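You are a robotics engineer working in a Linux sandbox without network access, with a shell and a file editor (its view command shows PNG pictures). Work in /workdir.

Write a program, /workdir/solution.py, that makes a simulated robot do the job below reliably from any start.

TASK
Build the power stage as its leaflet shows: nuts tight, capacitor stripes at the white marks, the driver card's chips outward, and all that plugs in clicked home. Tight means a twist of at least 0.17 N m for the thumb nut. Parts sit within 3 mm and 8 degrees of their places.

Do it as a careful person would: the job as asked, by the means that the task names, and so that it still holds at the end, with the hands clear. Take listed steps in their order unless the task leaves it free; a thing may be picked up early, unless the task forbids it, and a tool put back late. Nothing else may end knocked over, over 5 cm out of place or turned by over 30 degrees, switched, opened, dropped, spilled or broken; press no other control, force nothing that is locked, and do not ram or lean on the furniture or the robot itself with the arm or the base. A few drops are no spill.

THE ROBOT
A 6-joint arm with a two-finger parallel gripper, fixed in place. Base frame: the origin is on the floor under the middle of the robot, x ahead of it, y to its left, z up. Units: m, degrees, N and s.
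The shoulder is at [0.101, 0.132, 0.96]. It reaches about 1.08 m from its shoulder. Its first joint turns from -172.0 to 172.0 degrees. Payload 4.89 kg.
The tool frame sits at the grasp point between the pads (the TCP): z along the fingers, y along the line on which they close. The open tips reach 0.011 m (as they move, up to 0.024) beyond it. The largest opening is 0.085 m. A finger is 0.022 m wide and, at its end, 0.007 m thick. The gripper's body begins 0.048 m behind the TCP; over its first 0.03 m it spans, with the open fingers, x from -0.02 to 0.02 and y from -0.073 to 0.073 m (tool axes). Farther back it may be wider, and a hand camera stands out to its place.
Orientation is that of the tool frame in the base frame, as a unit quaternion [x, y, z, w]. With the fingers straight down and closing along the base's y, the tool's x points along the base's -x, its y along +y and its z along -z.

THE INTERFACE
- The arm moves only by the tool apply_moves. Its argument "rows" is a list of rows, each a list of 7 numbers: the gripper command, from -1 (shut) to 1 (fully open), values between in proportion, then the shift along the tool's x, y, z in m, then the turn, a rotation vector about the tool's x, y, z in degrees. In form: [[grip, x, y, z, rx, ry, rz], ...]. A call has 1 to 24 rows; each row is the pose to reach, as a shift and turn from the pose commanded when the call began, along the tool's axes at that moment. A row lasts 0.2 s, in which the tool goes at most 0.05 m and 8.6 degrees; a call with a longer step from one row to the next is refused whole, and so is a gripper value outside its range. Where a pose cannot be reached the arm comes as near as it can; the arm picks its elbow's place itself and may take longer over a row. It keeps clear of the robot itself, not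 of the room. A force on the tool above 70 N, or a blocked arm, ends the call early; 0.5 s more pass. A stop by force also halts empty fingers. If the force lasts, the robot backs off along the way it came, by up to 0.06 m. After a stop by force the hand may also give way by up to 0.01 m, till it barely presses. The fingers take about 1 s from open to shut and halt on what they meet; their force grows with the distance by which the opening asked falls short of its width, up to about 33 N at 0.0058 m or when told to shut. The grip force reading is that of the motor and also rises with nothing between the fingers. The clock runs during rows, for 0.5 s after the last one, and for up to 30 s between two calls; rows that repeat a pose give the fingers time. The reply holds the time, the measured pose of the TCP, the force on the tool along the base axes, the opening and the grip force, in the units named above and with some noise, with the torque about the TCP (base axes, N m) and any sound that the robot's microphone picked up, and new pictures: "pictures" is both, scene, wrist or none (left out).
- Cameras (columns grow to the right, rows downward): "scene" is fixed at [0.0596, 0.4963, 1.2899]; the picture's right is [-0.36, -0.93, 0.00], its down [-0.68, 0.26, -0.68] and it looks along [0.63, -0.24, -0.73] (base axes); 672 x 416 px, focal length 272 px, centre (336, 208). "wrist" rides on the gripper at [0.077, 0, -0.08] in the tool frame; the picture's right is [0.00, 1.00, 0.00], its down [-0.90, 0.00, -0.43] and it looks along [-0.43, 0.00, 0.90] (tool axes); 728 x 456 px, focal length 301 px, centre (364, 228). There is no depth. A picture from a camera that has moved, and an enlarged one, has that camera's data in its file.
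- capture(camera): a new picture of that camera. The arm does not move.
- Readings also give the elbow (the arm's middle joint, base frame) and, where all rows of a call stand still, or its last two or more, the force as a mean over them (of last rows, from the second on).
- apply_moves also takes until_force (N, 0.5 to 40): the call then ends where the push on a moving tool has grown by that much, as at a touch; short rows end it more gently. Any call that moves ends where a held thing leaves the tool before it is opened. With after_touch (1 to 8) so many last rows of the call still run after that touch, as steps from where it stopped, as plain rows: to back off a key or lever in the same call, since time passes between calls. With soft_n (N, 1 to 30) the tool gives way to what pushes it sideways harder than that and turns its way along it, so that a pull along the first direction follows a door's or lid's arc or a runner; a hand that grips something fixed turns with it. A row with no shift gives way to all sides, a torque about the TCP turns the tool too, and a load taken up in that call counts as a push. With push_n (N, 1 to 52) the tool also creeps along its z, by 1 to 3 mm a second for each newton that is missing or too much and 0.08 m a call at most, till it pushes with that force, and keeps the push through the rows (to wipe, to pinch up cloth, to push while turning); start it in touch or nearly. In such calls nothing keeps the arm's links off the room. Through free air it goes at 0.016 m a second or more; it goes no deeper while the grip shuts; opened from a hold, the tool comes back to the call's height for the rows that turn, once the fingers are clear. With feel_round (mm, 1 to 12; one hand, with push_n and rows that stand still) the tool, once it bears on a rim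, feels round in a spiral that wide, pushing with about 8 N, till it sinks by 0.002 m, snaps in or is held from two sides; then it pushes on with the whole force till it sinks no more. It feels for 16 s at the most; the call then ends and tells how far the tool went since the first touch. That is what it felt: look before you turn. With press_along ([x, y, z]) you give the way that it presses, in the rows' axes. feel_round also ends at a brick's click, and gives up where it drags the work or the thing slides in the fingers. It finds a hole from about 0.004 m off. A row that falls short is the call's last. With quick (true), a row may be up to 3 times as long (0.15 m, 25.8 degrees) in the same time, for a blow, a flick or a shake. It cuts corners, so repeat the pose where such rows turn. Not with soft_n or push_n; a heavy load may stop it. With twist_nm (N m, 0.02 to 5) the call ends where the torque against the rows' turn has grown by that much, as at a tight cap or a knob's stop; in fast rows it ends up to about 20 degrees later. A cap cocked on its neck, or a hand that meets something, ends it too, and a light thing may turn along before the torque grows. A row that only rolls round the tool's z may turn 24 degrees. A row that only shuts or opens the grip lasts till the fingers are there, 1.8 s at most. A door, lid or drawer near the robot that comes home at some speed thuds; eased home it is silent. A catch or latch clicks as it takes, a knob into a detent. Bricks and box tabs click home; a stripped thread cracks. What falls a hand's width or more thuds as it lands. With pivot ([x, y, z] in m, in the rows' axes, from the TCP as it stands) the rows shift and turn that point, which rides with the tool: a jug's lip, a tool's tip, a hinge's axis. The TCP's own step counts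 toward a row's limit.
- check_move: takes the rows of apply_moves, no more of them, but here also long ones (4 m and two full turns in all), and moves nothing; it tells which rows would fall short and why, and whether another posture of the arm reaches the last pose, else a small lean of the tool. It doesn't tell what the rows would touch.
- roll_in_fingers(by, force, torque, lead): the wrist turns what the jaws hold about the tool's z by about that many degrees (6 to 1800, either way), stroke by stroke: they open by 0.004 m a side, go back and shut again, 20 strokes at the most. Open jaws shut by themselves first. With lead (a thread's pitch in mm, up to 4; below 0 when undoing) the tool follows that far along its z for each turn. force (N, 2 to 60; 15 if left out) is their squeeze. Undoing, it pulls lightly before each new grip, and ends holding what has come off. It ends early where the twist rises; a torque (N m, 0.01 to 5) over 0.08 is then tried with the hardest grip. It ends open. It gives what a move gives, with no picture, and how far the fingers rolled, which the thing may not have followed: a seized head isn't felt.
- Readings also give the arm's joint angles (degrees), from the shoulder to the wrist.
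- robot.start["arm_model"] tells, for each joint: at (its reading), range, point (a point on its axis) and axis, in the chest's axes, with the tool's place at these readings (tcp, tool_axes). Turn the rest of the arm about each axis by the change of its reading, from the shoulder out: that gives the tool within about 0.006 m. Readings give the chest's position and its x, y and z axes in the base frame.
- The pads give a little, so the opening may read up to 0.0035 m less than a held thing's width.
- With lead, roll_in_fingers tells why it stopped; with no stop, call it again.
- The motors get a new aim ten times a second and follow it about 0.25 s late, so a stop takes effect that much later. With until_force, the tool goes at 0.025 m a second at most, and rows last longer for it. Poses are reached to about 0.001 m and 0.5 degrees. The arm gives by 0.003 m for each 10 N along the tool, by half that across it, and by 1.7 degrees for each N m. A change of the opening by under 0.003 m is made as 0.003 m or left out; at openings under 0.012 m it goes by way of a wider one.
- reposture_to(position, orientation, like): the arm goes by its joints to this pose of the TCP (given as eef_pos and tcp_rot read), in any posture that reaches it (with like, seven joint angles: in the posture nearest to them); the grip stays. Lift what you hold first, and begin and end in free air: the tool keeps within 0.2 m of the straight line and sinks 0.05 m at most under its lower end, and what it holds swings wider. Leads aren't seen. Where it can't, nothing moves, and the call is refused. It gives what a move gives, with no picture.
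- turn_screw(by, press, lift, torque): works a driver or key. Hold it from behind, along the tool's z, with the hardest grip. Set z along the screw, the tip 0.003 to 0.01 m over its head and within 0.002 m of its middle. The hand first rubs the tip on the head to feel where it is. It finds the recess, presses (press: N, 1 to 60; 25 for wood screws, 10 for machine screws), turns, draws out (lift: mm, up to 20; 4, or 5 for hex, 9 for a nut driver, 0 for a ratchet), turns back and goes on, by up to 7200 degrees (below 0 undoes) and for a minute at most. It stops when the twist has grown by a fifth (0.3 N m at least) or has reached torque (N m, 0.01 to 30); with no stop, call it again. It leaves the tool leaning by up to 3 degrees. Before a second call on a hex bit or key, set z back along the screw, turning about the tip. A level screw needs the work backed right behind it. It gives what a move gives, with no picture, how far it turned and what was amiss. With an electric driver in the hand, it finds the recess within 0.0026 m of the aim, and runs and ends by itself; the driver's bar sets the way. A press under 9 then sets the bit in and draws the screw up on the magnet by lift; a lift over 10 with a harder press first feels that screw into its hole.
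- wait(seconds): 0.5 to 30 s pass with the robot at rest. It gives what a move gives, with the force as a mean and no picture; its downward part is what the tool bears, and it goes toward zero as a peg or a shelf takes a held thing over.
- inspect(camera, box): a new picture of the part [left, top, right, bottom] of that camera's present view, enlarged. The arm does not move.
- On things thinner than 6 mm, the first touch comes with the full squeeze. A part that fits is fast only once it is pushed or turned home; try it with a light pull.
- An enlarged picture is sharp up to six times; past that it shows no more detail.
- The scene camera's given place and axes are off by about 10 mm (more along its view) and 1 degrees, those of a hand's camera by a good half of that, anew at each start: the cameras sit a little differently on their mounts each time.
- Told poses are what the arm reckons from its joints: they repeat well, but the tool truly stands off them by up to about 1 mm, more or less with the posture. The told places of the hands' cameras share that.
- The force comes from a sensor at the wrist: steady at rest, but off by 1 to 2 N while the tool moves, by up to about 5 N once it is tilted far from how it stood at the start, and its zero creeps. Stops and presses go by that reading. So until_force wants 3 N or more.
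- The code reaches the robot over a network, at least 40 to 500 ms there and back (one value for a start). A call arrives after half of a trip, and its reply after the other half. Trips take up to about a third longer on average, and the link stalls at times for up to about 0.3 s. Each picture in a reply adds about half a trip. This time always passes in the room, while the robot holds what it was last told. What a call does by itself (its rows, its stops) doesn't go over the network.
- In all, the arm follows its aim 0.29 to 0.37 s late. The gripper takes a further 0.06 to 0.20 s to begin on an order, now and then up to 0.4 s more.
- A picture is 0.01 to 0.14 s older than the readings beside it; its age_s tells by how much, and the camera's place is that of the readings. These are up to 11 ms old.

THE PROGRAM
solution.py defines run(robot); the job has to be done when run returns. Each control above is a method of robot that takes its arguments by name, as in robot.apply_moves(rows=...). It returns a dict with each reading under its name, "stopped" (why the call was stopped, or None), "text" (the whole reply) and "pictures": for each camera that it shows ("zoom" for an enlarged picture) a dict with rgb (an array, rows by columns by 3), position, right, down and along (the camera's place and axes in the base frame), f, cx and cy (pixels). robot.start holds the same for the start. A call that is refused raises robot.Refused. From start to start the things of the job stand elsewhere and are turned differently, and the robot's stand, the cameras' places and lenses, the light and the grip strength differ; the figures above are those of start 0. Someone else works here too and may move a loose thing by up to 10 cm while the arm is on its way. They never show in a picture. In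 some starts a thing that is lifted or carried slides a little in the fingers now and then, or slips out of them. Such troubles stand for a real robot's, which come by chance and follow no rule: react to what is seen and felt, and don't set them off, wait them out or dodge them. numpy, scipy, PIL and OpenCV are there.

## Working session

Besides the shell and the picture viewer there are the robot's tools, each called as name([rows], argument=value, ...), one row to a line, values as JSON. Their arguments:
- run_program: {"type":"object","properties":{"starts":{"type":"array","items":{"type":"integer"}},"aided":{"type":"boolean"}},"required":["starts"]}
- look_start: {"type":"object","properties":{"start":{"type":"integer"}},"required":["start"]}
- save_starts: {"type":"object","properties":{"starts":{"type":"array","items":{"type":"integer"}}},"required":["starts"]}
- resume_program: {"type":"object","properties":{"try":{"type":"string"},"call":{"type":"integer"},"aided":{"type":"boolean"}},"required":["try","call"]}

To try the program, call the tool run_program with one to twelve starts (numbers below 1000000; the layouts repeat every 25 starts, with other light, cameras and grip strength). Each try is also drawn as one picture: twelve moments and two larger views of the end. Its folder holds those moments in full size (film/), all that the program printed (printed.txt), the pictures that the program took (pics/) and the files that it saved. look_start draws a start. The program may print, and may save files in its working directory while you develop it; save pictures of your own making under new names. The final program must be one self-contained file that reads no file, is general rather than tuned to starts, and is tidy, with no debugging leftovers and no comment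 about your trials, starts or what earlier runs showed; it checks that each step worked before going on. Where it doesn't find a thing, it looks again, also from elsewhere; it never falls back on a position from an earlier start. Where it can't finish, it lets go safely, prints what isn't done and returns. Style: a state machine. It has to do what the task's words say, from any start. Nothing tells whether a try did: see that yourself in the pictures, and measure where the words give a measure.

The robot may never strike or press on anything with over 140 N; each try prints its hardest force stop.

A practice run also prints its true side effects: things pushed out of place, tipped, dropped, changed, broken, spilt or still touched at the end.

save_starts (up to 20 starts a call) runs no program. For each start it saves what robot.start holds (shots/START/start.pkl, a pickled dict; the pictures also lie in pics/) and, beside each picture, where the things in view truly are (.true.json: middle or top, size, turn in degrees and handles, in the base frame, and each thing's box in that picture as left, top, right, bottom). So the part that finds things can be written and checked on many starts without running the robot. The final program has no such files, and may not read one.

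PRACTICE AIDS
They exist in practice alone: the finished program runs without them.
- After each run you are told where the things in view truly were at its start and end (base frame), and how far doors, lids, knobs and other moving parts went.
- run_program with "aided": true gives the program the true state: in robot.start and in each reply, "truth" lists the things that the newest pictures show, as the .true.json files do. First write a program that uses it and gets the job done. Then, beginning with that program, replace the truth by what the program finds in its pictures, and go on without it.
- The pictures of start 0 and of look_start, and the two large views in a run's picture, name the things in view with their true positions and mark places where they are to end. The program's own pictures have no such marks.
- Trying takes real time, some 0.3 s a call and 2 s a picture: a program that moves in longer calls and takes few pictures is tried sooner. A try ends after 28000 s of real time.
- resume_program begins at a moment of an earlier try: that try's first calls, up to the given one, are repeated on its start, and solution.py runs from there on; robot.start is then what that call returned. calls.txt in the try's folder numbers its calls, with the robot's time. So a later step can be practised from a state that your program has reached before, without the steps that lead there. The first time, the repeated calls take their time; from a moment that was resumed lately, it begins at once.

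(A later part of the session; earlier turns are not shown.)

```bash
cd /workdir && cat src/g_arm.py src/c_models.py; cat dev/why.py dev/x_drop.py
```

```text
# ---------------------------------------------------------------- the arm

class Trouble(Exception):
    """A step did not work."""


def line(A, B, step=45.0):
    """Poses on the straight way from A to B, without A."""
    far, turn = gap(A, B)
    count = int(np.ceil(max(far / step, turn / 7.5, 1e-6)))
    return [blend(A, B, (k + 1) / count) for k in range(count)]


def backed(T, by):
    """The tool pose so far back along its fingers."""
    return shifted(T, -by * T[:3, 2])


class Arm:
    """The robot, driven in the station frame."""

    def __init__(self, robot):
        self.robot, self.reply, self.kinematics = robot, robot.start, Kinematics(robot.start)
        self.station, self.mount = np.eye(4), np.eye(4)
        self.camera = inv(self.tool) @ View(robot.start["pictures"]["wrist"]).told
        self.asked, self.load, self.clicked = OPEN, None, False

    @property
    def tool(self):
        told = pose(np.array(self.reply["eef_pos"]) * 1000, Rotation.from_quat(self.reply["tcp_rot"]).as_matrix())
        return inv(self.station) @ told

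    @property
    def opening(self):
        return float(np.clip(round(self.reply["grip_width"] * 1000), 0, OPEN))

    @property
    def force(self):
        return self.station[:3, :3].T @ self.reply["contact_force"]

    def outward(self, place):
        """The level direction from the robot to the place."""
        return unit((place - apply(inv(self.station), self.kinematics.origin)) * (1, 1, 0))

    def joints(self, T, spare=1.0):
        """The joint angles for a tool pose; None where the arm would be at its limits or the wrist among things."""
        solved = self.kinematics.solve(self.station @ T)
        if solved is None:
            return None
        q, wrist = solved[0], apply(inv(self.station), solved[1][1:]) + (0, 55, -55)
        margins = np.array([3, 3, 14, 3, 3, 5]) * spare
        limits = self.kinematics.limits
        if (q < limits[:, 0] + margins).any() or (q > limits[:, 1] - margins).any() or abs(q[4] - 90) > 72 - 6 * spare:
            return None
        return q if (wrist[:, 2] > skyline(wrist)).all() else None

    def note(self, reply):
        """Takes in a reply. Load is the width of what the fingers should be holding."""
        self.reply = reply
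        self.clicked |= any(sound in str(reply.get("heard")) for sound in ("snap", "click"))
        if self.load and self.opening < max(self.load - 5, self.load / 2):
            self.load = None
            raise Trouble("the part slipped in the fingers")

    def run(self, poses, **options):
        """Goes through the poses; returns why the robot stopped early, or None."""
        start, grip = self.tool, float(np.clip(2 * self.asked / OPEN - 1, -1, 1))
        for first in range(0, len(poses), 24):
            steps = [inv(start) @ T for T in poses[first:first + 24]]
            rows = [[grip, *(step[:3, 3] / 1000).tolist(), *rotvec(step[:3, :3]).tolist()] for step in steps]
            self.note(self.robot.apply_moves(rows=rows, **options))
            if self.reply["stopped"]:
                return self.reply["stopped"]
            start = start @ steps[-1]
            if not options and gap(self.tool, start)[0] > 25:
                return "it fell short"
        return None

    def follow(self, poses):
        stopped = self.run(poses)
        if stopped:
            raise Trouble(f"the arm was stopped: {stopped}")

    def move(self, T, step=20.0):
        self.follow(line(self.tool, T, step))

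    def settle(self, T, tries=3):
        """Comes down onto the pose, again if need be, so that the joints lag as they will in a descent from there."""
        for _ in range(tries):
            above = shifted(T, 6 * Z)
            self.follow(line(self.tool, above, 12) + [above, shifted(T, 3 * Z), T, T])
            far, turn = gap(self.tool, T)
            if far < 0.3 and turn < 0.3:
                break

    def feel(self, T, force, step=4.0):
        """Moves toward the pose until the push has grown by the force; tells whether something was met."""
        return bool(self.run(line(self.tool, T, step), until_force=force))

    def push(self, force):
        """Presses straight down with the force, and eases off again."""
        T = shifted(self.tool, -(0.55 * force + 6) * Z)
        if not self.feel(T, force, 1.5):
            self.move(shifted(self.tool, (self.tool[2, 3] - T[2, 3]) * Z))

    def work_in(self, force):
        """Pushes straight down, feeling round for the way in."""
        self.run([self.tool] * 2, push_n=force, feel_round=3, press_along=(-self.tool[2, :3]).tolist())

    def grip(self, opening):
        self.asked, self.load = opening, None
        self.run([self.tool] * 3)

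    def leg(self, A, B, curved):
        """Poses from A to B, turning by the joints and on a straight line unless curved; None if out of reach."""
        ends = [self.kinematics.solve(self.station @ T) for T in (A, B)]
        if None in ends:
            return None
        first, last = ends[0][0], ends[1][0]
        count = int(max(gap(A, B)[0] / 45, gap(A, B)[1] / 8)) + 1
        while True:
            shares = np.arange(1, count + 1) / count
            poses = [inv(self.station) @ self.kinematics.forward(first + (last - first) * s) for s in shares]
            if not curved:
                poses = [pose(A[:3, 3] + (B[:3, 3] - A[:3, 3]) * s, T[:3, :3]) for s, T in zip(shares, poses)]
            far, turn = np.max([gap(*pair) for pair in zip([A] + poses, poses)], axis=0)
            if far < 47 and turn < 8.2:
                return poses if all(self.joints(T, 0.3) is not None for T in poses) else None
            count = int(count * max(far / 46, turn / 8.1)) + 1

    def raised(self, T, height):
        """The pose lifted to the height, and drawn in toward the robot as far as its reach demands."""
        lifted = shifted(T, Z * max(height - T[2, 3], 0))
        for inward in range(0, 121, 15):
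            drawn = shifted(lifted, -inward * self.outward(T[:3, 3]))
            if self.joints(drawn, 0.6) is not None:
                return drawn
        return lifted

    def route(self, goal, room, held=None):
        """The lowest clear way to the goal: up, across and down. Held is a body in the tool frame."""
        def clear(T):
            return room.hand_clearance(T, self.opening, 20) >= 20 and \
                (held is None or room.body_clearance(Body(held.shape, T @ held.T), 27) >= 27)

        start = self.tool
        for height in (0, 70, 100, 130, 160, 200, 250, 320):
            A, B = self.raised(start, height), self.raised(goal, height)
            for curved in (False, True) if clear(B) else ():
                across = self.leg(A, B, curved)
                if across and (clear(A) or height > 150) and all(map(clear, across[::-1])):
                    up = line(start, A, 35) + [A] if gap(start, A)[0] > 0.1 else []
                    return up + across + [B] + (line(B, goal, 30) if gap(B, goal)[0] > 0.1 else [])
        raise Trouble("no clear way for the arm")

    def travel(self, goal, room, held=None):
        self.follow(self.route(goal, room, held))

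    def aim(self, target, toward, slant, distance, row):
        """The tool pose from which the target shows in that row of the picture, seen looking in a level direction."""
        along = toward * np.sin(np.radians(slant)) - Z * np.cos(np.radians(slant))
        view = pose(target - distance * along, frame(toward + Z * np.tan(np.radians(slant)), along))
        return view @ pose(R=rot(X, -np.degrees(np.arctan((228 - row) / 301)))) @ inv(self.camera @ self.mount)

    def picture(self, zoom, row, column=364):
        half = np.array([364, 228]) / zoom
        corners = np.round([column - half[0], row - half[1], column + half[0], row + half[1]]).astype(int)
        view = View(self.robot.inspect(camera="wrist", box=corners.tolist())["pictures"]["zoom"])
        view.T = inv(self.station) @ view.told @ self.mount
        view.hand = [Body(fingers_shape(self.opening), self.tool)]
        return view


# ---------------------------------------------------------------- the kit
# The station frame has its origin on the kitting board under the middle of the chassis,
# x along the chassis from the fan to the transformer, y toward the leaflet and z up.
# Each part's frame has its origin in the middle of its underside.

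BOARD_HEIGHT = 750.0
TABLE_TOP, TABLE_EDGE, BASE_TOP, SINK_TOP, PCB_TOP, STUD_TOP = -10.0, -250.0, 6.0, 46.0, 18.0, 66.0
PEGS = [(x, -150) for x in (-170, -120, -70, -20)]
STUDS = [(x, y) for y in (40, -40) for x in (-45, -105)]
RINGS = [(72, y) for y in (48, 0, -48)]


def socket(at, inner, walls, top, colour):
    (x, y), (a, b), (c, d), zs = at, inner, walls, (PCB_TOP, top)
    return [box((x + s * a, x + s * (a + c)), (y - b - d, y + b + d), zs, colour, 0.6) for s in (-1, 1)] + \
           [box((x - a - 1, x + a + 1), (y + s * b, y + s * (b + d)), zs, colour, 0.6) for s in (-1, 1)]


def chassis_shape():
    solids = [box(190, 82, (0, BASE_TOP - 0.4), "metal"), box((-145, -5), 56, (5, SINK_TOP), "metal"),
              box((2.3, 186), 78, (16, PCB_TOP), "green")]
    solids += [lathe([(2.45, SINK_TOP), (2.45, STUD_TOP - 1.5), (1.5, STUD_TOP)], "metal", at, 12) for at in STUDS]
    for y, colour in ((12, "red"), (-12, "blue")):
        solids += [lathe([(7.6, PCB_TOP), (7.6, 74.2), (6.7, 75.2)], colour, (15, y), 6),
                   lathe([(2.4, 75), (2.4, 85), (1.2, 87)], "brass", (15, y), 12)]
    solids += [box((94.1, 101.7), (y - 7.5, y + 7.5), (PCB_TOP, PCB_TOP + 0.7), "white") for _, y in RINGS]
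    solids += socket((143, -10), (14.4, 11.4), (3.4, 3.4), 26.3, "white")
    solids += socket((143, -58), (30.5, 1.4), (4.4, 4.4), 28.3, "white")
    for s in (-1, 1):
        solids += [box((143 + s * 28.7, 143 + s * 31.5), (19.5, 72.5), (PCB_TOP, 25), "black", 0.6),
                   box((-181, -149), (s * 30.8, s * 33.7), (5, 38), "metal", 0.6)]
        for t in (-1, 1):
            solids += [box((143 + s * 14.3, 143 + s * 29), (46 + t * 23.7, 46 + t * 26.5), (PCB_TOP, 25), "black", 0.6),
                       box((-165 + t * 13.3, -165 + t * 16), (s * 23, s * 31), (5, 38), "metal", 0.6)]
    rims = [row for at in RINGS for radius in (18, 20.8) for row in circle((*at, 26), radius, 36)]
    return Shape(solids, rims, 3.0)


def bench_shape():
    solids = [box(430, (-200, 130), (TABLE_TOP, 0), "board"), box(750, (TABLE_EDGE, 450), (-40, TABLE_TOP), "table"),
              box((-60, 60), (104, 122), (0, 0.3), "other"), box((275, 345), (58, 72), (0, 10), "black")]
    solids += [lathe([(2.2, 0), (2.2, 12.5)], "metal", at, 8) for at in PEGS]
    solids += [box((x - 3.5, x + 3.5), (y - 9.5, y + 9.5), (0, 6), "black") for x in (70, 160) for y in (-125, -170)]
    solids += [box((x - 11, x + 11), (y - 3, y + 3), (0, 7.8), "black") for x in (-344, -272) for y in (12, 68)]
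    return Shape(solids)


def plate_shape():
    return Shape([box(19, 50, (0, 2), "pink")], circle((0, 40, 2), 3.1) + circle((0, -40, 2), 3.1))


def module_shape():
    solids = [box(17, 47, (0, 5), "metal"), box(16.5, 31, (5, 24), "white", 1.2)]
    for y in (-12, 12):
        solids += [box(8, (y - 6.8, y + 6.8), (24, 27.2), "metal", 0.7),
                   lathe([(2.35, 27), (2.35, 36.2), (1.2, 38.2)], "brass", (0, y), 12)]
    return Shape(solids, circle((0, 40, 5), 3.1) + circle((0, -40, 5), 3.1))


def nut_shape():
    return Shape([lathe([(5.4, 0), (5.4, 30)], "brass"), lathe([(5.05, 40.9), (5.05, 41.2)], "brass"),
                  lathe([(11, 30), (11.85, 30.8), (11.85, 40.2), (11, 41)], "black")], step=1.5)


def bar_shape(colour):
    return Shape([box(71, 7, (0, 3), "copper")] + [box((x - 12, x + 12), 7, (3, 20.2), colour, 2) for x in (-30, 30)],
                 sum((circle((x, 0, 3), 3.1) for x in (-60, 0, 60)), []))


def capacitor_shape():
    return Shape([lathe([(16.3, 0), (17.5, 1.2), (17.5, 48.8), (16.3, 50)], "navy"), lathe([(13.55, 49.9), (13.55, 50.2)], "metal"),
                  box((17, 17.7), 4.2, (1.7, 49.5), "white"), box((8.3, 17.3), 4.15, (50, 50.55), "white")])


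def relay_shape():
    corners = [(i * (14 - c), j * (11 - c), z) for c, z in ((1.2, 0), (0, 1.2), (0, 30)) for i in (-1, 1) for j in (-1, 1)]
    return Shape([Solid(corners, "orange"), box(10.5, 7.2, (30, 30.35), "orange")], step=1.5)


def transformer_shape():
    return Shape([box(28, 23, (0, 7), "black"), box(27.7, 10, (7, 55.8), "black", 1), box(18.3, 21, (16.7, 46.3), "yellow", 5)])


def card_shape():
    solids = [box(30, 1, (0, 52), "green"), box(27.2, 1.1, (0.5, 7.7), "brass")]
    solids += [box(xs, (-1, -4), (33, 45.5), "black", 0.7) for xs in ((-26, 0), (8, 24))]
    solids += [box((x - 6.1, x + 6.1), (-1, -4), (15.4, 28.2), colour, 0.8) for x, colour in ((-19, "yellow"), (0, "red"), (19, "yellow"))]
    return Shape(solids)


def fan_shape():
    faces = [pose((0, 0, 30), rot(Y, turn)) for turn in (90, -90)]
    hubs = [lathe([(7, 12.4), (7, 12.6)], "white").moved(T) for T in faces]
    rims = [np.r_[apply(T, row[:3]), (row[3:].reshape(3, 3) @ T[:3, :3].T).ravel()] for T in faces for row in circle((0, 0, 12.5), 27.2, 40)]
    return Shape([box(12.5, 30, (0, 60), "black"), *hubs], rims)


@dataclass
class Kind:
    shape: Shape
    mark: tuple             # colours by which it is spotted, and the width of that patch
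    lookalikes: np.ndarray  # turns about its middle after which it looks much the same


def turns(*pairs):
    """All products of turns about the given axes by the given angles."""
    products = [np.eye(3)]
    for axis, angles in pairs:
        products = [R @ rot(axis, a) for R in products for a in angles]
    return np.array(products)


HALVES, QUARTERS = (0, 180), (0, 90, 180, 270)
KINDS = {
    "transformer": Kind(transformer_shape(), (["yellow"], 30), turns((Y, QUARTERS))),
    "card": Kind(card_shape(), (["green"], 25), turns((Y, QUARTERS), (Z, HALVES))),
    "capacitor": Kind(capacitor_shape(), (["navy"], 35), turns((X, HALVES), (Z, range(0, 360, 30)))),
    "module": Kind(module_shape(), (["white"], 35), turns((Y, QUARTERS))),
    "plate": Kind(plate_shape(), (["pink"], 38), turns((Y, HALVES))),
    "red bar": Kind(bar_shape("red"), (["red"], 18), turns((X, QUARTERS))),
    "blue bar": Kind(bar_shape("blue"), (["blue"], 18), turns((X, QUARTERS))),
    "fan": Kind(fan_shape(), (["black"], 40), turns((Y, (0, 90)))),
    "relay": Kind(relay_shape(), (["orange"], 28), turns((Z, (0, 90)), (X, (0, 90)), (Y, (0, 90)))),
    "nut": Kind(nut_shape(), (["black", "brass"], 22), turns((X, HALVES))),
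}
CHASSIS, BENCH = Body(chassis_shape(), np.eye(4)), Body(bench_shape(), np.eye(4))

# The turns about its middle after which a part does its duty just as well.
SAME = {kind: turns((Z, HALVES)) for kind in KINDS} | {
    "plate": turns((Z, HALVES), (Y, HALVES)), "fan": turns((Z, HALVES), (X, QUARTERS)),
    "nut": turns((Z, range(0, 360, 15))), "capacitor": turns(), "card": turns()}


@lru_cache
def equivalents(kind):
    middle = KINDS[kind].shape.middle
    return [pose(middle, R) @ pose(-middle) for R in SAME[kind]]


class Part(Body):
    """A part of the kit, with the measures of its last fit."""

    def __init__(self, kind, T):
        super().__init__(KINDS[kind].shape, T)
        self.kind = kind
        self.edges = self.colour = self.area = self.score = 0.0
        self.sunk = False

    @property
    def plain(self):
        """Whether the pictures leave no doubt that it is there."""
        coloured = self.colour > 0.5 - 2 * max(self.edges - 0.65, 0)
        return self.edges > 0.45 and coloured and self.area > 0.4 * self.shape.least_area and not self.sunk


@dataclass(eq=False)
class Seat:
    kind: str
    place: tuple
    lead: float         # how far above its place the part meets what guides it
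    rest: float = 1.5   # how far above its place a light push leaves it
    clicks: bool = True
    part: Part = None
    steps: int = 0


SEATS = [*(Seat("plate", (x, 0, SINK_TOP), 19, 0.5, False) for x in (-45, -105)),
         *(Seat("module", (x, 0, SINK_TOP + 2), 18, 0, False) for x in (-45, -105)),
         *(Seat("nut", (x, y, SINK_TOP + 7), 13, 5, False) for x, y in STUDS),
         Seat("red bar", (-45, 12, 75.2), 12), Seat("blue bar", (-45, -12, 75.2), 12),
         *(Seat("capacitor", (x, y, PCB_TOP), 8) for x, y in RINGS),
         Seat("relay", (143, -10, PCB_TOP), 8.3), Seat("transformer", (143, 46, PCB_TOP), 7),
         Seat("card", (143, -58, PCB_TOP), 10.3), Seat("fan", (-165, 0, BASE_TOP), 32, 0, False)]
"""why.py run call kind"""
exec(open('/workdir/dev/lib.py').read())
j=ck(f'runs/{sys.argv[1]}/ck{int(sys.argv[2]):04d}.pkl')
p=j.part if j.part in j.stock.loose else [p for p in j.stock.loose if p.kind==j.seat.kind][0]
print(p.kind,p.centre,p.T[:3,:3].round(2).tolist())
t=time.time(); m=j.plan(p); print(m and (m.grip.hold.width,m.opening,slant(p.T@m.grip.T),slant(m.goal@m.grip.T),m.seated,m.cost,angle(m.goal[:3,2],Z)),time.time()-t)
P=Planner(j.arm,j.stock,p,j.seat); rows=[]
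for g,c in P.candidates(p.T):
    T=p.T@g.T
    if P.reachable(T): rows.append((round(min(P.room.hand_clearance(T,g.hold.width),P.way_in(T,g.hold.width+5,-5)),1),g.hold.width,round(slant(T)),round(c),round(hand_distance(apply(inv(g.T),p.shape.cloud),g.hold.width+5).min(),1),P.take(g,p.T)))
for r in sorted([r for r in rows if r[4]>0.5],key=lambda r:-r[0])[:8]: print(r)
# deliberate drops, to practise the recovery
import random
DROP_P = 0.5
_rnd = random.Random(int(time.time() * 1000) % 100000 + os.getpid())
_state = dict(job=None, at=None, done=set())
_grasp = Job.grasp
def grasp(s):
    _state['at'] = None; nxt = _grasp(s); _state['job'] = s
    if s.held is not None and id(s.seat) not in _state['done'] and (nxt is State.ALIGN or _rnd.random() < 0.3):
        _state['done'].add(id(s.seat))
        if _rnd.random() < DROP_P: _state['at'] = _rnd.choice([('travel', _rnd.uniform(0.1, 0.7)), ('travel', _rnd.uniform(0.6, 1)), ('travel', 1), ('settle', 1), ('settle', 1)]) if nxt is State.ALIGN else ('travel', _rnd.uniform(0.1, 1))
    return nxt
Job.grasp = grasp
def _drop(a):
    j = _state['job']; log('!! DROP', j.held.kind, _state['at'], (a.tool @ j.held.T @ pose(j.held.shape.middle))[:3, 3].round()); _state['at'] = None
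    a.grip(min(a.opening + 7, OPEN)); a.run([a.tool] * 2); a.move(shifted(a.tool, 15 * Z)); a.grip(0)
    raise Trouble('dropped on purpose')
_travel = Arm.travel
def travel(a, goal, room, held=None):
    if held is None or not _state['at'] or _state['at'][0] != 'travel': return _travel(a, goal, room, held)
    poses = a.route(goal, room, held); a.follow(poses[:max(1, round(len(poses) * _state['at'][1]))]); _drop(a)
Arm.travel = travel
_settle2 = Arm.settle
def settle(a, T, *k):
    if not _state['at'] or _state['at'][0] != 'settle': return _settle2(a, T, *k)
    a.move(shifted(T, _rnd.uniform(0, 15) * Z)); _drop(a)
Arm.settle = settle
_finish = Job.finish
def finish(s):
    seat = s.seat
    if seat is None or seat.part is not None or seat not in s.seats: return _finish(s)
    log('!! GIVE UP', seat.kind)
    if s.held: s.put_aside()
    early = ('plate', 'module')
    s.seats = [x for x in s.seats if x is not seat and not (seat.kind in early and x.part is None and x.kind in early + ('nut', 'red bar', 'blue bar'))]
    s.troubles, s.tried, s.searched, s.seat = 0, [], [0] * 0, None
    s.steps = 0
    return State.CHOOSE
Job.finish = finish
LIMIT = 1500
```

```bash
cd /workdir && cat lg.py ov.py; ls runs | tail -12; python3 lg.py 037_start29 280 330
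```

```text
"""lg.py RUN from to [all]: log excerpt"""
import sys,glob,re
r=glob.glob(f'/workdir/runs/{sys.argv[1]}')[0]; a,b=int(sys.argv[2]),int(sys.argv[3]); n=0
for l in open(r+'/log.txt').read().splitlines():
    m=re.match(r'#(\d+)',l)
    if m: n=int(m[1])
    if a<=n<=b:
        if len(sys.argv)<5 and ('settle' in l or 'CHOOSE' in l or (re.search(r"until_force': (7|10)}",l) and 'stopped' not in l)): continue
        l=re.sub(r"; the commanded pose.*?($|\{)",r" \1",l).replace('apply_moves ','').replace("'until_force'",'uf').replace('stopped in row','row')
        l=re.sub(r", 'press_along': \[.*?\]",'',l)
        print(re.sub(r' +',' ',l)[:250])
"""ov.py run a b ... : o123 overlay, f3 film frame, 123 picture by call number (views.pkl)"""
exec(open('/workdir/dev/lib.py').read())
r='/workdir/runs/'+sys.argv[1]; ims=[]; V=None
for a in sys.argv[2:]:
    if a.startswith('o'): ims.append(np.array(Image.open(f'{r}/o{int(a[1:]):04d}.jpg')))
    elif a.startswith('f'): ims.append(np.array(Image.open(sorted(glob.glob(f'{r}/film/*'))[int(a[1:])]).convert('RGB')))
    else:
        V=V or views(os.path.basename(r)); n=min(V,key=lambda k:abs(k-int(a)))
        im=np.ascontiguousarray(V[n].rgb[::-1,::-1]); cv2.putText(im,str(n),(5,20),0,.7,(255,255,0),2); ims.append(im)
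ims=[cv2.resize(i,(728,456)) for i in ims]
mont(ims,2 if len(ims)<=4 else 3,'/workdir/pics/m.png',(0.8 if len(ims)<=4 else 0.7))
033_start44
034_start43
035_start44
036_start44
037_start25
037_start27
037_start29
037_start30
037_start31
037_start33
037_start35
037_start36
#283 t1291 GRASP red bar
 seen red bar #285 ok d[-0.09 0.15 0.05] r0.0 e0.95 c2.67 a1.82
 w24.0 held [ 0. -0. 0.] r[0. 0. 0.] at [ 114.88 -124.87 16.18]
#290 t1309 ALIGN red bar
!! DROP red bar ('travel', 0.9273121253216646) [-45. 12. 138.]
!! ALIGN: dropped on purpose
#295 t1317 RECOVER red bar
 #297 {uf: 15} p[-74.63 12.13 221.29] F[0.85 0. 0.6 ] w0.0 
#297 t1321 SEARCH red bar
 transformer [ 464. -142. 18.] 140; card [310. 61. 27.] 4; capacitor [ 322. -145. 23.] 4; capacitor [251. -68. 12.] 90; capacitor [ 404. -137. 20.] 94; blue bar [ 115. -170. 16.] 1; fan [-473. -99. 3.] 88; relay [395. -18. 10.] 92; red bar [-51. -6. 
#301 t1327 LOCATE red bar
!! LOCATE: no way to take the red bar
#305 t1337 RECOVER red bar
 #307 {uf: 15} p[-100.96 -12.31 262.89] F[0.21 0.07 1.2 ] w85.1 
#307 t1354 LOCATE red bar
!! LOCATE: no way to take the red bar
#311 t1361 RECOVER red bar
 #313 {uf: 15} p[-82.45 -46.29 263.39] F[0.21 0.5 1. ] w85.1 
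#313 t1377 LOCATE red bar
!! LOCATE: no way to take the red bar
#317 t1383 RECOVER red bar
 #319 {uf: 15} p[ -3.21 -72.32 315.19] F[ 0.14 0.99 -0.6 ] w85.1 
#319 t1400 LOCATE red bar
!! LOCATE: no way to take the red bar
#323 t1406 RECOVER red bar
 #325 {uf: 15} p[-57.17 -22.91 289.09] F[-0.35 0.49 0.2 ] w85.1 
#325 t1423 LOCATE red bar
!! LOCATE: no way to take the red bar
#329 t1429 RECOVER red bar
 #331 {uf: 15} p[ 11.83 -57.8 252.69] F[-0.22 1.91 -1.6 ] w85.1 
```

```bash
cd /workdir && python3 lg.py 037_start25 535 760 | cut -c1-200 | head -90
```

```text
#536 t1863 GRASP capacitor
 seen capacitor #538 ok d[ 0.08 0.01 -0.02] r0.0 e0.81 c2.24 a1.11
 w35.0 held [0. 0. 0.] r[0. 0. 0.] at [ 314.84 -120.61 26.24]
#543 t1884 ALIGN capacitor
 sight #546 moved [-0.84 -0.98 0. ] r[-0.1 -0.09 0.02] e0.94
 offset [0.36 0.27 0.39]
!! ALIGN: dropped on purpose
#551 t1900 RECOVER capacitor
 #553 {uf: 15} p[ 71.14 -1.12 153.89] F[ 0.92 -0.35 -0.4 ] w0.0 
#553 t1904 SEARCH capacitor
 transformer [ 475. -136. 10.] 92; card [310. 59. 26.] 6; fan [-402. -54. 29.] 0; relay [ 407. -108. 12.] 91; capacitor [72. 0. 45.] 0 ['capacitor']
#557 t1910 SEARCH capacitor
 transformer [ 475. -136. 10.] 92; card [310. 59. 26.] 6; fan [-402. -54. 29.] 0; relay [ 407. -108. 12.] 91; capacitor [72. -0. 45.] 1 ['capacitor']
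#561 t1919 SEARCH capacitor
 transformer [ 475. -136. 10.] 92; card [310. 59. 26.] 6; fan [-402. -54. 29.] 0; relay [ 407. -108. 12.] 91; capacitor [72. -0. 45.] 1 ['capacitor']
#565 t1927 SEARCH capacitor
 transformer [ 475. -136. 10.] 92; card [310. 60. 26.] 5; fan [-402. -54. 29.] 0; relay [ 404. -106. 15.] 91; capacitor [74. -2. 48.] 1 ['capacitor']
#569 t1934 LOCATE capacitor
 capacitor [72.06 -0.4 45.37] tilt 0.2 e0.90 c2.29 -> w35 o49 0>0 cost 0 goal [72. 0. 18.]
#573 t1942 GRASP capacitor
 seen capacitor #575 ok d[0.34 0.56 0.04] r0.0 e0.92 c2.36 a1.11
 w34.0 held [-0. 0. 0.] r[0. 0. 0.] at [72.4 0.16 45.42]
#580 t1961 ALIGN capacitor
 sight #582 moved [-0.6 -0.61 -0.06] r[-0.21 0.12 -0.02] e0.94
 offset [0.5 0.23 0.4 ]
 sight #584 moved [ 0.17 -0.09 -0.02] r[-0.24 0.01 -0.02] e0.93
 offset [0.3 0.04 0.32]
#587 t1972 INSERT capacitor
 #588 {uf: 6} p[71.5 0.64 70.89] F[1.2 0.35 1.4 ] w34.3 row 10: F was asked 
 height 2.0
#588 t1974 PRESS capacitor
 #589 {uf: 28} p[72.06 1.35 64.39] F[ 0.07 -3.61 28.4 ] w33.9 {'heard': 'snap'}
 let go at [72.78 1.58 13.53] r[ 0.58 0.16 -0.43]
#592 t1983 CHECK capacitor
 seen capacitor #593 ok d[0.31 0.09 0.83] r0.2 e0.94 c2.24 a1.12
#593 t1983 SEARCH capacitor
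 transformer [ 475. -136. 10.] 92; card [310. 60. 26.] 5; fan [-402. -54. 29.] 0; relay [ 400. -107. 17.] 91 ['capacitor']
#597 t1990 SEARCH capacitor
 transformer [ 475. -136. 10.] 92; card [310. 60. 26.] 5; fan [-402. -54. 29.] 0; relay [ 400. -107. 17.] 91 ['capacitor']
#601 t1997 SEARCH capacitor
 transformer [ 475. -136. 10.] 92; card [310. 60. 26.] 5; fan [-402. -54. 29.] 0; relay [ 400. -107. 17.] 91 ['capacitor']
#605 t2005 SEARCH capacitor
 transformer [ 475. -136. 10.] 92; card [310. 60. 26.] 5; fan [-402. -54. 29.] 0; relay [ 403. -106. 16.] 91 ['capacitor']
#609 t2013 SEARCH capacitor
 transformer [ 475. -136. 10.] 92; card [310. 60. 26.] 5; fan [-402. -54. 29.] 0; relay [ 403. -106. 16.] 91 ['capacitor']
#613 t2022 SEARCH capacitor
 transformer [ 475. -136. 10.] 92; card [309. 60. 26.] 7; fan [-402. -54. 29.] 0; relay [ 407. -108. 12.] 90 ['capacitor']
#617 t2031 SEARCH capacitor
 transformer [ 475. -136. 10.] 92; card [309. 60. 26.] 7; fan [-402. -54. 29.] 0; relay [ 407. -108. 12.] 90 ['capacitor']
#621 t2040 SEARCH capacitor
 transformer [ 475. -136. 10.] 92; card [309. 60. 26.] 7; fan [-400. -55. 30.] 0; relay [ 407. -108. 12.] 90 ['capacitor']
#625 t2048 SEARCH capacitor
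 transformer [ 475. -136. 10.] 92; card [309. 60. 26.] 7; fan [-400. -55. 30.] 0; relay [ 407. -108. 12.] 90 ['capacitor']
#629 t2057 SEARCH capacitor
 transformer [ 471. -134. 12.] 92; card [309. 60. 26.] 7; fan [-400. -55. 30.] 0; relay [ 407. -108. 12.] 90 ['capacitor']
#633 t2066 SEARCH capacitor
 transformer [ 471. -134. 12.] 92; card [309. 60. 26.] 7; fan [-399. -54. 30.] 0; relay [ 407. -108. 12.] 90 ['capacitor']
#637 t2078 SEARCH capacitor
 transformer [ 471. -134. 12.] 92; card [309. 60. 26.] 7; fan [-400. -54. 30.] 0; relay [ 407. -108. 12.] 90 ['capacitor']
#641 t2086 SEARCH capacitor
 transformer [ 471. -134. 12.] 92; card [309. 60. 26.] 7; fan [-400. -54. 30.] 0; relay [ 407. -108. 12.] 90 ['capacitor']
#645 t2096 SEARCH capacitor
 transformer [ 471. -134. 12.] 92; card [309. 60. 26.] 7; fan [-400. -54. 30.] 0; relay [ 407. -108. 12.] 90 ['capacitor']
#649 t2104 SEARCH capacitor
 transformer [ 471. -134. 12.] 92; card [309. 60. 26.] 7; fan [-400. -54. 30.] 0; relay [ 407. -108. 12.] 90 ['capacitor']
#653 t2111 SEARCH capacitor
 transformer [ 471. -134. 12.] 92; card [310. 60. 26.] 6; fan [-400. -54. 30.] 0; relay [ 407. -108. 12.] 90 ['capacitor']
#657 t2119 SEARCH capacitor
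 transformer [ 471. -134. 12.] 92; card [310. 60. 26.] 6; fan [-400. -54. 30.] 0; relay [ 407. -108. 12.] 90 ['capacitor']
#661 t2128 SEARCH capacitor
 transformer [ 471. -134. 12.] 92; card [309. 60. 25.] 6; fan [-400. -54. 30.] 0; relay [ 407. -108. 11.] 91 ['capacitor']
#665 t2135 SEARCH capacitor
 transformer [ 471. -134. 12.] 92; card [309. 60. 25.] 6; fan [-400. -54. 30.] 0; relay [ 407. -108. 11.] 91 ['capacitor']
#669 t2145 SEARCH capacitor
 transformer [ 471. -134. 12.] 92; card [309. 60. 25.] 6; fan [-401. -52. 27.] 1; relay [ 407. -108. 11.] 91 ['capacitor']
#673 t2153 SEARCH capacitor
 transformer [ 474. -136. 10.] 93; card [309. 60. 25.] 6; fan [-401. -52. 27.] 1; relay [ 407. -108. 11.] 91 ['capacitor']
#677 t2162 SEARCH capacitor
 transformer [ 471. -135. 12.] 93; card [309. 60. 25.] 6; fan [-401. -52. 27.] 1; relay [ 406. -108. 12.] 92 ['capacitor']
#681 t2171 SEARCH capacitor
 transformer [ 471. -135. 12.] 93; card [309. 60. 25.] 6; fan [-399. -54. 30.] 0; relay [ 406. -108. 12.] 92 ['capacitor']
#685 t2183 SEARCH capacitor
 transformer [ 471. -135. 12.] 93; card [309. 60. 25.] 6; fan [-400. -54. 31.] 0; relay [ 406. -108. 12.] 92 ['capacitor']
#689 t2191 SEARCH capacitor
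 transformer [ 471. -135. 12.] 93; card [309. 60. 25.] 6; fan [-400. -54. 31.] 0; relay [ 406. -108. 12.] 92 ['capacitor']
#693 t2200 SEARCH capacitor
 transformer [ 471. -135. 12.] 93; card [309. 60. 25.] 6; fan [-400. -54. 31.] 0; relay [ 406. -108. 12.] 92 ['capacitor']
#697 t2208 SEARCH capacitor
 transformer [ 471. -135. 12.] 93; card [309. 60. 25.] 6; fan [-400. -54. 31.] 0; relay [ 406. -108. 12.] 92 ['capacitor']
#701 t2216 SEARCH capacitor
```

```bash
cd /workdir && grep -n "DROP\|GIVE\|^!!" runs/037_start25/log.txt | cut -c1-160; ls runs/037_start25 | grep -v "^ck\|^o0" ; python3 lg.py 037_start25 455 536 | cut -c1-220; python3 ov.py 037_start25 f11 f10 f9 f8
```

```text
59:!! DROP module ('travel', 0.5001970522483598) [-191.  -73.  120.]
60:!! ALIGN: dropped on purpose
112:!! DROP module ('settle', 1) [-106.   -0.  103.]
113:!! ALIGN: dropped on purpose
163:!! DROP nut ('settle', 1) [-105.   40.   96.]
164:!! ALIGN: dropped on purpose
191:!! DROP nut ('travel', 0.759332999339189) [-32. -47. 138.]
193:!! ALIGN: dropped on purpose
289:!! DROP blue bar ('travel', 0.9684838278044081) [-45. -12. 122.]
290:!! ALIGN: dropped on purpose
343:!! DROP capacitor ('travel', 0.26589306936937884) [218. -74. 105.]
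345:!! ALIGN: dropped on purpose
447:!! DROP capacitor ('settle', 1) [72. -0. 67.]
448:!! ALIGN: dropped on purpose
609:!! GIVE UP capacitor
646:!! DROP relay ('travel', 1) [143. -10.  67.]
647:!! ALIGN: dropped on purpose
725:!! DROP transformer ('settle', 1) [143.  46.  70.]
726:!! ALIGN: dropped on purpose
787:!! DROP card ('travel', 0.9192253773773128) [144. -60. 104.]
788:!! ALIGN: dropped on purpose
878:!! The power stage is built.
calls.txt
film
film.png
log.txt
o1007.jpg
o1009.jpg
o1046.jpg
o1048.jpg
o1059.jpg
pics
printed.txt
solution.py
views.pkl
#457 t1679 LOCATE capacitor
 capacitor [ 300.2 -105.43 18.15] tilt 89.7 e0.95 c2.28 -> w35 o49 30>60 cost 43 goal [269.9 -60. 0. ]
#461 t1685 GRASP capacitor
 seen capacitor #463 ok d[-0.42 0.13 0.01] r0.0 e0.95 c2.27 a1.23
 w34.0 held [ 0. -0. 0.] r[0. 0. 0.] at [ 299.79 -105.3 18.16]
#468 t1710 SET_DOWN capacitor
 sight #470 moved [-0.05 -0.32 -0.07] r[-0.04 0.1 0.2 ] e0.58
 #471 {uf: 6} p[282.27 -64.54 49.29] F[ 1.91 -0.21 -1.4 ] w33.6 
 #472 {uf: 4} p[282.13 -64.26 44.29] F[2.47 0.07 0. ] w33.6 row 6: F was asked 
 let go at [269.96 -60.06 0.32] r[ 0.21 -0.14 0.28]
#474 t1731 LOCATE capacitor
 capacitor [270.07 -59.42 26.01] tilt 0.2 e0.97 c2.72 -> w35 o49 0>0 cost 0 goal [72. 48. 18.]
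#478 t1739 GRASP capacitor
 seen capacitor #480 ok d[0.18 0.15 0.02] r0.0 e0.97 c2.76 a1.11
 w34.0 held [-0. 0. 0.] r[0. 0. 0.] at [270.25 -59.27 26.03]
#485 t1758 ALIGN capacitor
 sight #487 moved [-0.08 -1.01 -0.02] r[-0.01 0.07 0.01] e0.93
 offset [0.66 0.28 0.33]
 sight #489 moved [ 0.07 0.16 -0.04] r[-0.02 0.16 -0.01] e0.90
 offset [0.53 0.02 0.33]
#492 t1769 INSERT capacitor
 #493 {uf: 6} p[71.98 48.02 70.79] F[ 0.28 -0.28 0.5 ] w34.3 row 10: F was asked 
 height 2.0
#493 t1772 PRESS capacitor
 #494 {uf: 28} p[71.63 48.94 66.29] F[ 0.71 0.56 -0.9 ] w34.3 row 15: F was asked {'heard': 'snap'}
 let go at [72.54 48.93 15.51] r[ 0.03 -0.01 -0.41]
#496 t1779 CHECK capacitor
 seen capacitor #497 ok d[ 0.26 -0.21 0.7 ] r0.2 e0.93 c2.42 a1.11
#497 t1779 SEARCH capacitor
 transformer [ 475. -136. 10.] 92; card [310. 60. 26.] 7; capacitor [ 328. -193. 16.] 86; fan [-402. -54. 29.] 0; relay [ 407. -108. 11.] 90 ['capacitor']
#501 t1786 SEARCH capacitor
 transformer [ 475. -136. 10.] 92; card [310. 60. 26.] 7; capacitor [ 328. -193. 16.] 86; fan [-402. -54. 29.] 0; relay [ 407. -108. 11.] 90 ['capacitor']
#505 t1792 SEARCH capacitor
 transformer [ 475. -136. 10.] 92; card [310. 60. 26.] 7; capacitor [ 332. -191. 14.] 90; fan [-402. -54. 29.] 0; relay [ 407. -108. 11.] 90 ['capacitor']
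#509 t1800 SEARCH capacitor
 transformer [ 475. -136. 10.] 92; card [310. 59. 26.] 6; capacitor [ 332. -191. 14.] 90; fan [-402. -54. 29.] 0; relay [ 404. -107. 15.] 90 ['capacitor']
#513 t1807 LOCATE capacitor
 capacitor [ 325.64 -191.38 17.85] tilt 89.0 e0.98 c2.79 -> w35 o49 29>60 cost 42 goal [ 315.09 -120.03 0. ]
#517 t1815 GRASP capacitor
 seen capacitor #520 ok d[ 0.21 -0.24 0.08] r0.0 e0.90 c0.42 a1.23
 w34.0 held [-0. -0. 0.] r[0. 0. 0.] at [ 325.84 -191.62 17.93]
#525 t1839 SET_DOWN capacitor
 sight #528 moved [ 0.26 -0.55 0.44] r[-0.11 -0.24 -0.02] e0.86
 #529 {uf: 6} p[ 304.13 -112.09 49.49] F[-0.35 0.35 0.4 ] w33.9 
 #530 {uf: 4} p[ 304.2 -112.02 43.69] F[0.14 0.42 1. ] w33.9 row 7: F was asked 
 let go at [ 315.07 -120.43 0.01] r[ 0.14 0.08 159.99]
#532 t1856 LOCATE capacitor
 capacitor [ 314.76 -120.62 26.26] tilt 0.2 e0.91 c2.40 -> w35 o49 0>0 cost 0 goal [72. 0. 18.]
#536 t1863 GRASP capacitor
 seen capacitor #538 ok d[ 0.08 0.01 -0.02] r0.0 e0.81 c2.24 a1.11
 w35.0 held [0. 0. 0.] r[0. 0. 0.] at [ 314.84 -120.61 26.24]
```

View /workdir/pics/m.png

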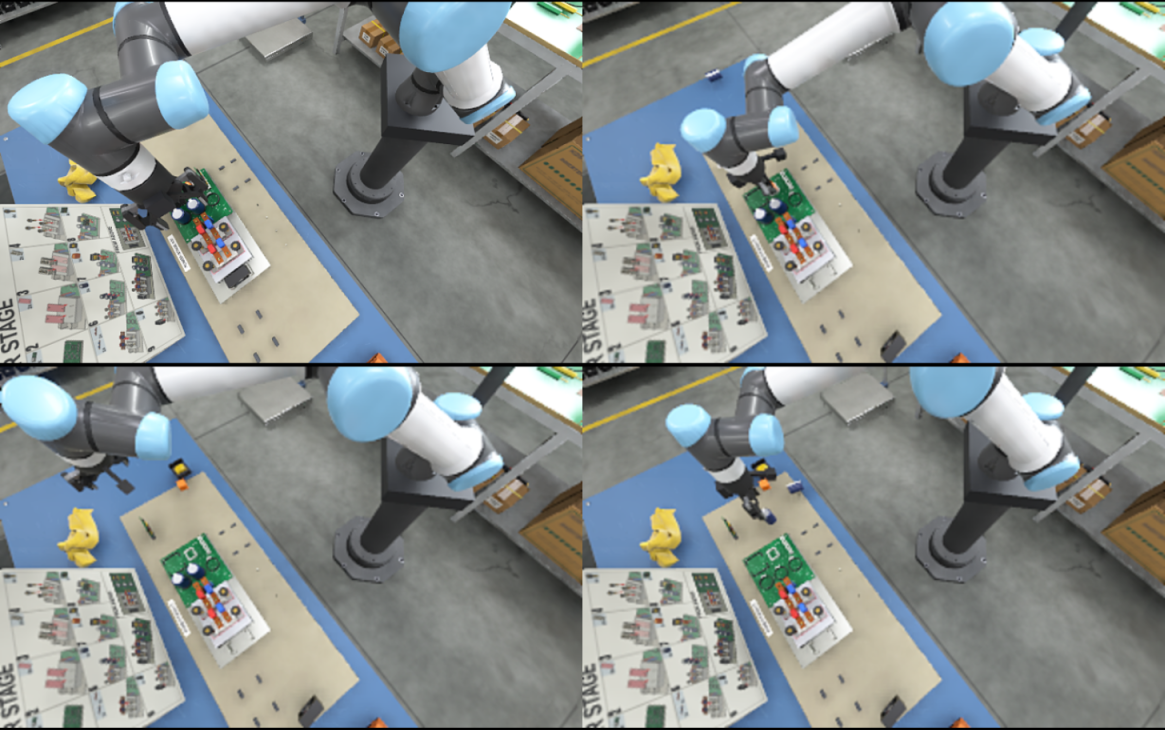

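```bash
cd /workdir && python3 lg.py 037_start25 385 457 | cut -c1-260; tail -30 runs/037_start25/printed.txt | cut -c1-300; cat rep.py
```

```text
#386 t1497 CHECK blue bar
 seen blue bar #387 ok d[0.4 0.16 0.8 ] r0.3 e0.98 c2.55 a1.82
#387 t1497 LOCATE capacitor
 capacitor [ 251.31 -111.38 18.14] tilt 89.9 e0.97 c2.45 -> w35 o49 30>60 cost 39 goal [ 255.09 -105.05 0. ]
#391 t1508 GRASP capacitor
 seen capacitor #393 ok d[-0.43 0.31 0.06] r0.0 e0.95 c0.81 a1.14
 w34.0 held [-0. 0. 0.] r[0. 0. 0.] at [ 250.89 -111.08 18.2 ]
#398 t1530 SET_DOWN capacitor
 sight #400 moved [ 0.03 -0.64 0.11] r[ 0.01 -0.02 -0.3 ] e0.78
 #401 {uf: 6} p[245.04 -97.16 48.99] F[-0.78 0.35 0. ] w33.9 
 #402 {uf: 4} p[245.03 -97.45 45.09] F[-0.92 0.5 1.4 ] w33.9 row 6: F was asked 
 let go at [ 255.25 -105.25 0.95] r[ 0.22 0.09 149.96]
#404 t1551 LOCATE capacitor
 capacitor [ 255.52 -105.78 26.15] tilt 0.1 e0.93 c2.67 -> w35 o49 0>0 cost 0 goal [72. 48. 18.]
#408 t1559 GRASP capacitor
 seen capacitor #411 ok d[-0.4 0.02 -0.01] r0.0 e0.87 c2.18 a1.21
 w34.0 held [-0. 0. 0.] r[0. 0. 0.] at [ 255.12 -105.76 26.15]
#416 t1584 ALIGN capacitor
!! DROP capacitor ('travel', 0.26589306936937884) [218. -74. 105.]
 #418 {} p[219.33 -74.64 130.19] F[-0.21 -0.64 0.2 ] w41.3 {'heard': 'thud'}
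!! ALIGN: dropped on purpose
#421 t1592 RECOVER capacitor
 #423 {uf: 15} p[219.33 -74.93 189.99] F[ 0.21 -0.21 -0.5 ] w0.0 
#423 t1596 SEARCH capacitor
 transformer [ 475. -134. 10.] 92; card [310. 60. 26.] 7; capacitor [ 329. -193. 16.] 92; fan [-402. -54. 29.] 0; relay [ 403. -108. 15.] 91; capacitor [382. -28. 18.] 89 ['capacitor']
#427 t1603 SEARCH capacitor
 transformer [ 471. -134. 12.] 92; card [309. 60. 26.] 6; capacitor [ 326. -192. 18.] 90; fan [-402. -54. 29.] 0; relay [ 407. -108. 12.] 90; capacitor [382. -28. 18.] 89 ['capacitor']
#431 t1613 SEARCH capacitor
 transformer [ 475. -136. 10.] 92; card [310. 60. 26.] 7; capacitor [ 326. -192. 18.] 90; fan [-402. -54. 29.] 0; relay [ 407. -108. 12.] 90; capacitor [382. -28. 19.] 92 ['capacitor']
#435 t1624 SEARCH capacitor
 transformer [ 475. -136. 10.] 92; card [310. 60. 26.] 7; capacitor [ 333. -192. 14.] 90; fan [-402. -54. 29.] 0; relay [ 407. -108. 12.] 90; capacitor [382. -28. 19.] 92 ['capacitor']
#439 t1632 LOCATE capacitor
 capacitor [381.64 -27.39 17.74] tilt 89.6 e0.96 c2.82 -> w35 o49 5>0 cost 11 goal [295.64 -80.1 17.43]
#443 t1643 GRASP capacitor
 seen capacitor #445 ok d[-0.08 -0.69 0.03] r0.0 e0.98 c2.05 a1.34
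 w34.0 held [ 0. -0. -0.] r[0. 0. 0.] at [381.55 -28.09 17.76]
#450 t1664 SET_DOWN capacitor
 sight #453 moved [-0.28 -0.47 -0.04] r[ 0.17 -0.16 0.22] e0.91
 #454 {uf: 6} p[ 301.44 -114.49 39.89] F[ 0.21 -0.21 -0.8 ] w34.3 
 #455 {uf: 4} p[ 300.87 -115.34 33.79] F[-0. -0.14 -0.3 ] w34.3 row 6: F was asked 
 let go at [295.21 -80.32 18.17] r[ 67.45 -80.09 91. ]
#457 t1679 LOCATE capacitor
 capacitor [ 300.2 -105.43 18.15] tilt 89.7 e0.95 c2.28 -> w35 o49 30>60 cost 43 goal [269.9 -60. 0. ]
The power stage is built.
"""rep.py RUN : troubles of each start"""
import sys,glob,re
for r in sorted(glob.glob(f'/workdir/runs/{sys.argv[1]}*'),key=lambda r:int(r.split('start')[1])):
    L=open(r+'/log.txt').read().splitlines(); cur=''; out=[]; wi=[]
    for l in L:
        if l.startswith('#'): cur=l
        elif l.startswith('!!'): out.append(f"  {cur.split()[0]} {' '.join(cur.split()[3:])}: {l[3:110]}")
        elif 'feel_round' in l: wi.append(cur.split()[0]+cur.split()[-1][:5])
    print(r.split('/')[-1],cur,'| work_in',' '.join(wi)); print('\n'.join(out[:int(sys.argv[2]) if len(sys.argv)>2 else 7]+(['  ...',out[-1]] if len(out)>7 else [])))
```

```bash
cd /workdir && for a in "037_start29 301" "037_start31 379" "037_start33 557" "037_start35 503"; do python3 dev/why.py $a; done 2>&1 | cut -c1-200; python3 ov.py 037_start29 302 304; cp pics/m.png pics/m1.png;  python3 ov.py 037_start31 380 382; cp pics/m.png pics/m2.png; python3 ov.py 037_start33 558 560; cp pics/m.png pics/m3.png; python3 ov.py 037_start35 504 506; cp pics/m.png pics/m4.png; python3 -c "
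from PIL import Image
ims=[Image.open(f'pics/m{k}.png') for k in (1,2,3,4)]
W,H=ims[0].size
o=Image.new('RGB',(W,H*4))
for k,i in enumerate(ims): o.paste(i,(0,k*H))
o.save('pics/m.png')"
```

```text
red bar [-51.498  -6.243  79.87 ] [[-1.0, -0.03, -0.06], [0.06, 0.06, -1.0], [0.04, -1.0, -0.06]]
None 6.064674139022827
(np.float64(0.1), 24, 4, 30, np.float64(2.0), None)
(np.float64(0.1), 24, 7, 31, np.float64(0.6), None)
(np.float64(0.0), 24, 54, 46, np.float64(2.5), None)
(np.float64(0.0), 24, 54, 54, np.float64(2.5), None)
(np.float64(0.0), 24, 54, 62, np.float64(2.5), None)
(np.float64(0.0), 24, 44, 35, np.float64(2.5), None)
(np.float64(0.0), 24, 44, 43, np.float64(2.5), None)
(np.float64(0.0), 24, 44, 51, np.float64(2.5), None)
blue bar [-49.924 -31.556  80.462] [[-1.0, 0.0, -0.01], [0.01, -0.19, -0.98], [-0.0, -0.98, 0.19]]
None 5.102330923080444
(np.float64(0.0), 24, 59, 47, np.float64(2.5), None)
(np.float64(0.0), 24, 59, 47, np.float64(2.5), None)
(np.float64(0.0), 24, 49, 35, np.float64(1.6), None)
(np.float64(0.0), 24, 49, 35, np.float64(1.6), None)
(np.float64(0.0), 24, 59, 51, np.float64(2.5), None)
(np.float64(0.0), 24, 59, 51, np.float64(2.5), None)
(np.float64(0.0), 24, 59, 59, np.float64(2.5), None)
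(np.float64(0.0), 24, 59, 59, np.float64(2.5), None)
red bar [-20.163  -4.904  67.173] [[1.0, -0.06, 0.04], [-0.06, -1.0, -0.06], [0.05, 0.06, -1.0]]
None 6.840387582778931
(np.float64(0.0), 14, 57, 65, np.float64(2.5), None)
(np.float64(0.0), 14, 57, 73, np.float64(2.5), None)
(np.float64(0.0), 14, 57, 73, np.float64(2.5), None)
(np.float64(0.0), 14, 47, 54, np.float64(2.5), None)
(np.float64(0.0), 14, 47, 54, np.float64(2.5), None)
(np.float64(0.0), 14, 47, 62, np.float64(2.5), None)
(np.float64(0.0), 14, 47, 62, np.float64(2.5), None)
(np.float64(0.0), 14, 37, 44, np.float64(2.5), None)
blue bar [-45.586 -21.961  67.14 ] [[-1.0, 0.01, 0.01], [0.01, 0.97, 0.23], [-0.01, 0.23, -0.97]]
(14, 28, 32.22482438628079, 59.99999999999999, False, np.float64(122.03893028386352), 90.0) 6.625730276107788
(np.float64(2.0), 14, 32, 58, np.float64(2.5), (np.float64(24.81328510657075), 28))
(np.float64(2.0), 14, 32, 58, np.float64(2.5), (np.float64(24.81328510657075), 28))
(np.float64(1.8), 14, 13, 49, np.float64(2.5), (np.float64(25.97968885606287), 28))
(np.float64(1.8), 14, 13, 49, np.float64(2.5), (np.float64(25.97968885606287), 28))
(np.float64(1.7), 14, 16, 50, np.float64(2.5), (np.float64(26.85181541142685), 28))
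(np.float64(1.7), 14, 16, 50, np.float64(2.5), (np.float64(26.85181541142685), 28))
(np.float64(1.7), 14, 24, 53, np.float64(2.5), (np.float64(26.23210984959729), 28))
(np.float64(1.7), 14, 24, 53, np.float64(2.5), (np.float64(26.23210984959729), 28))
```

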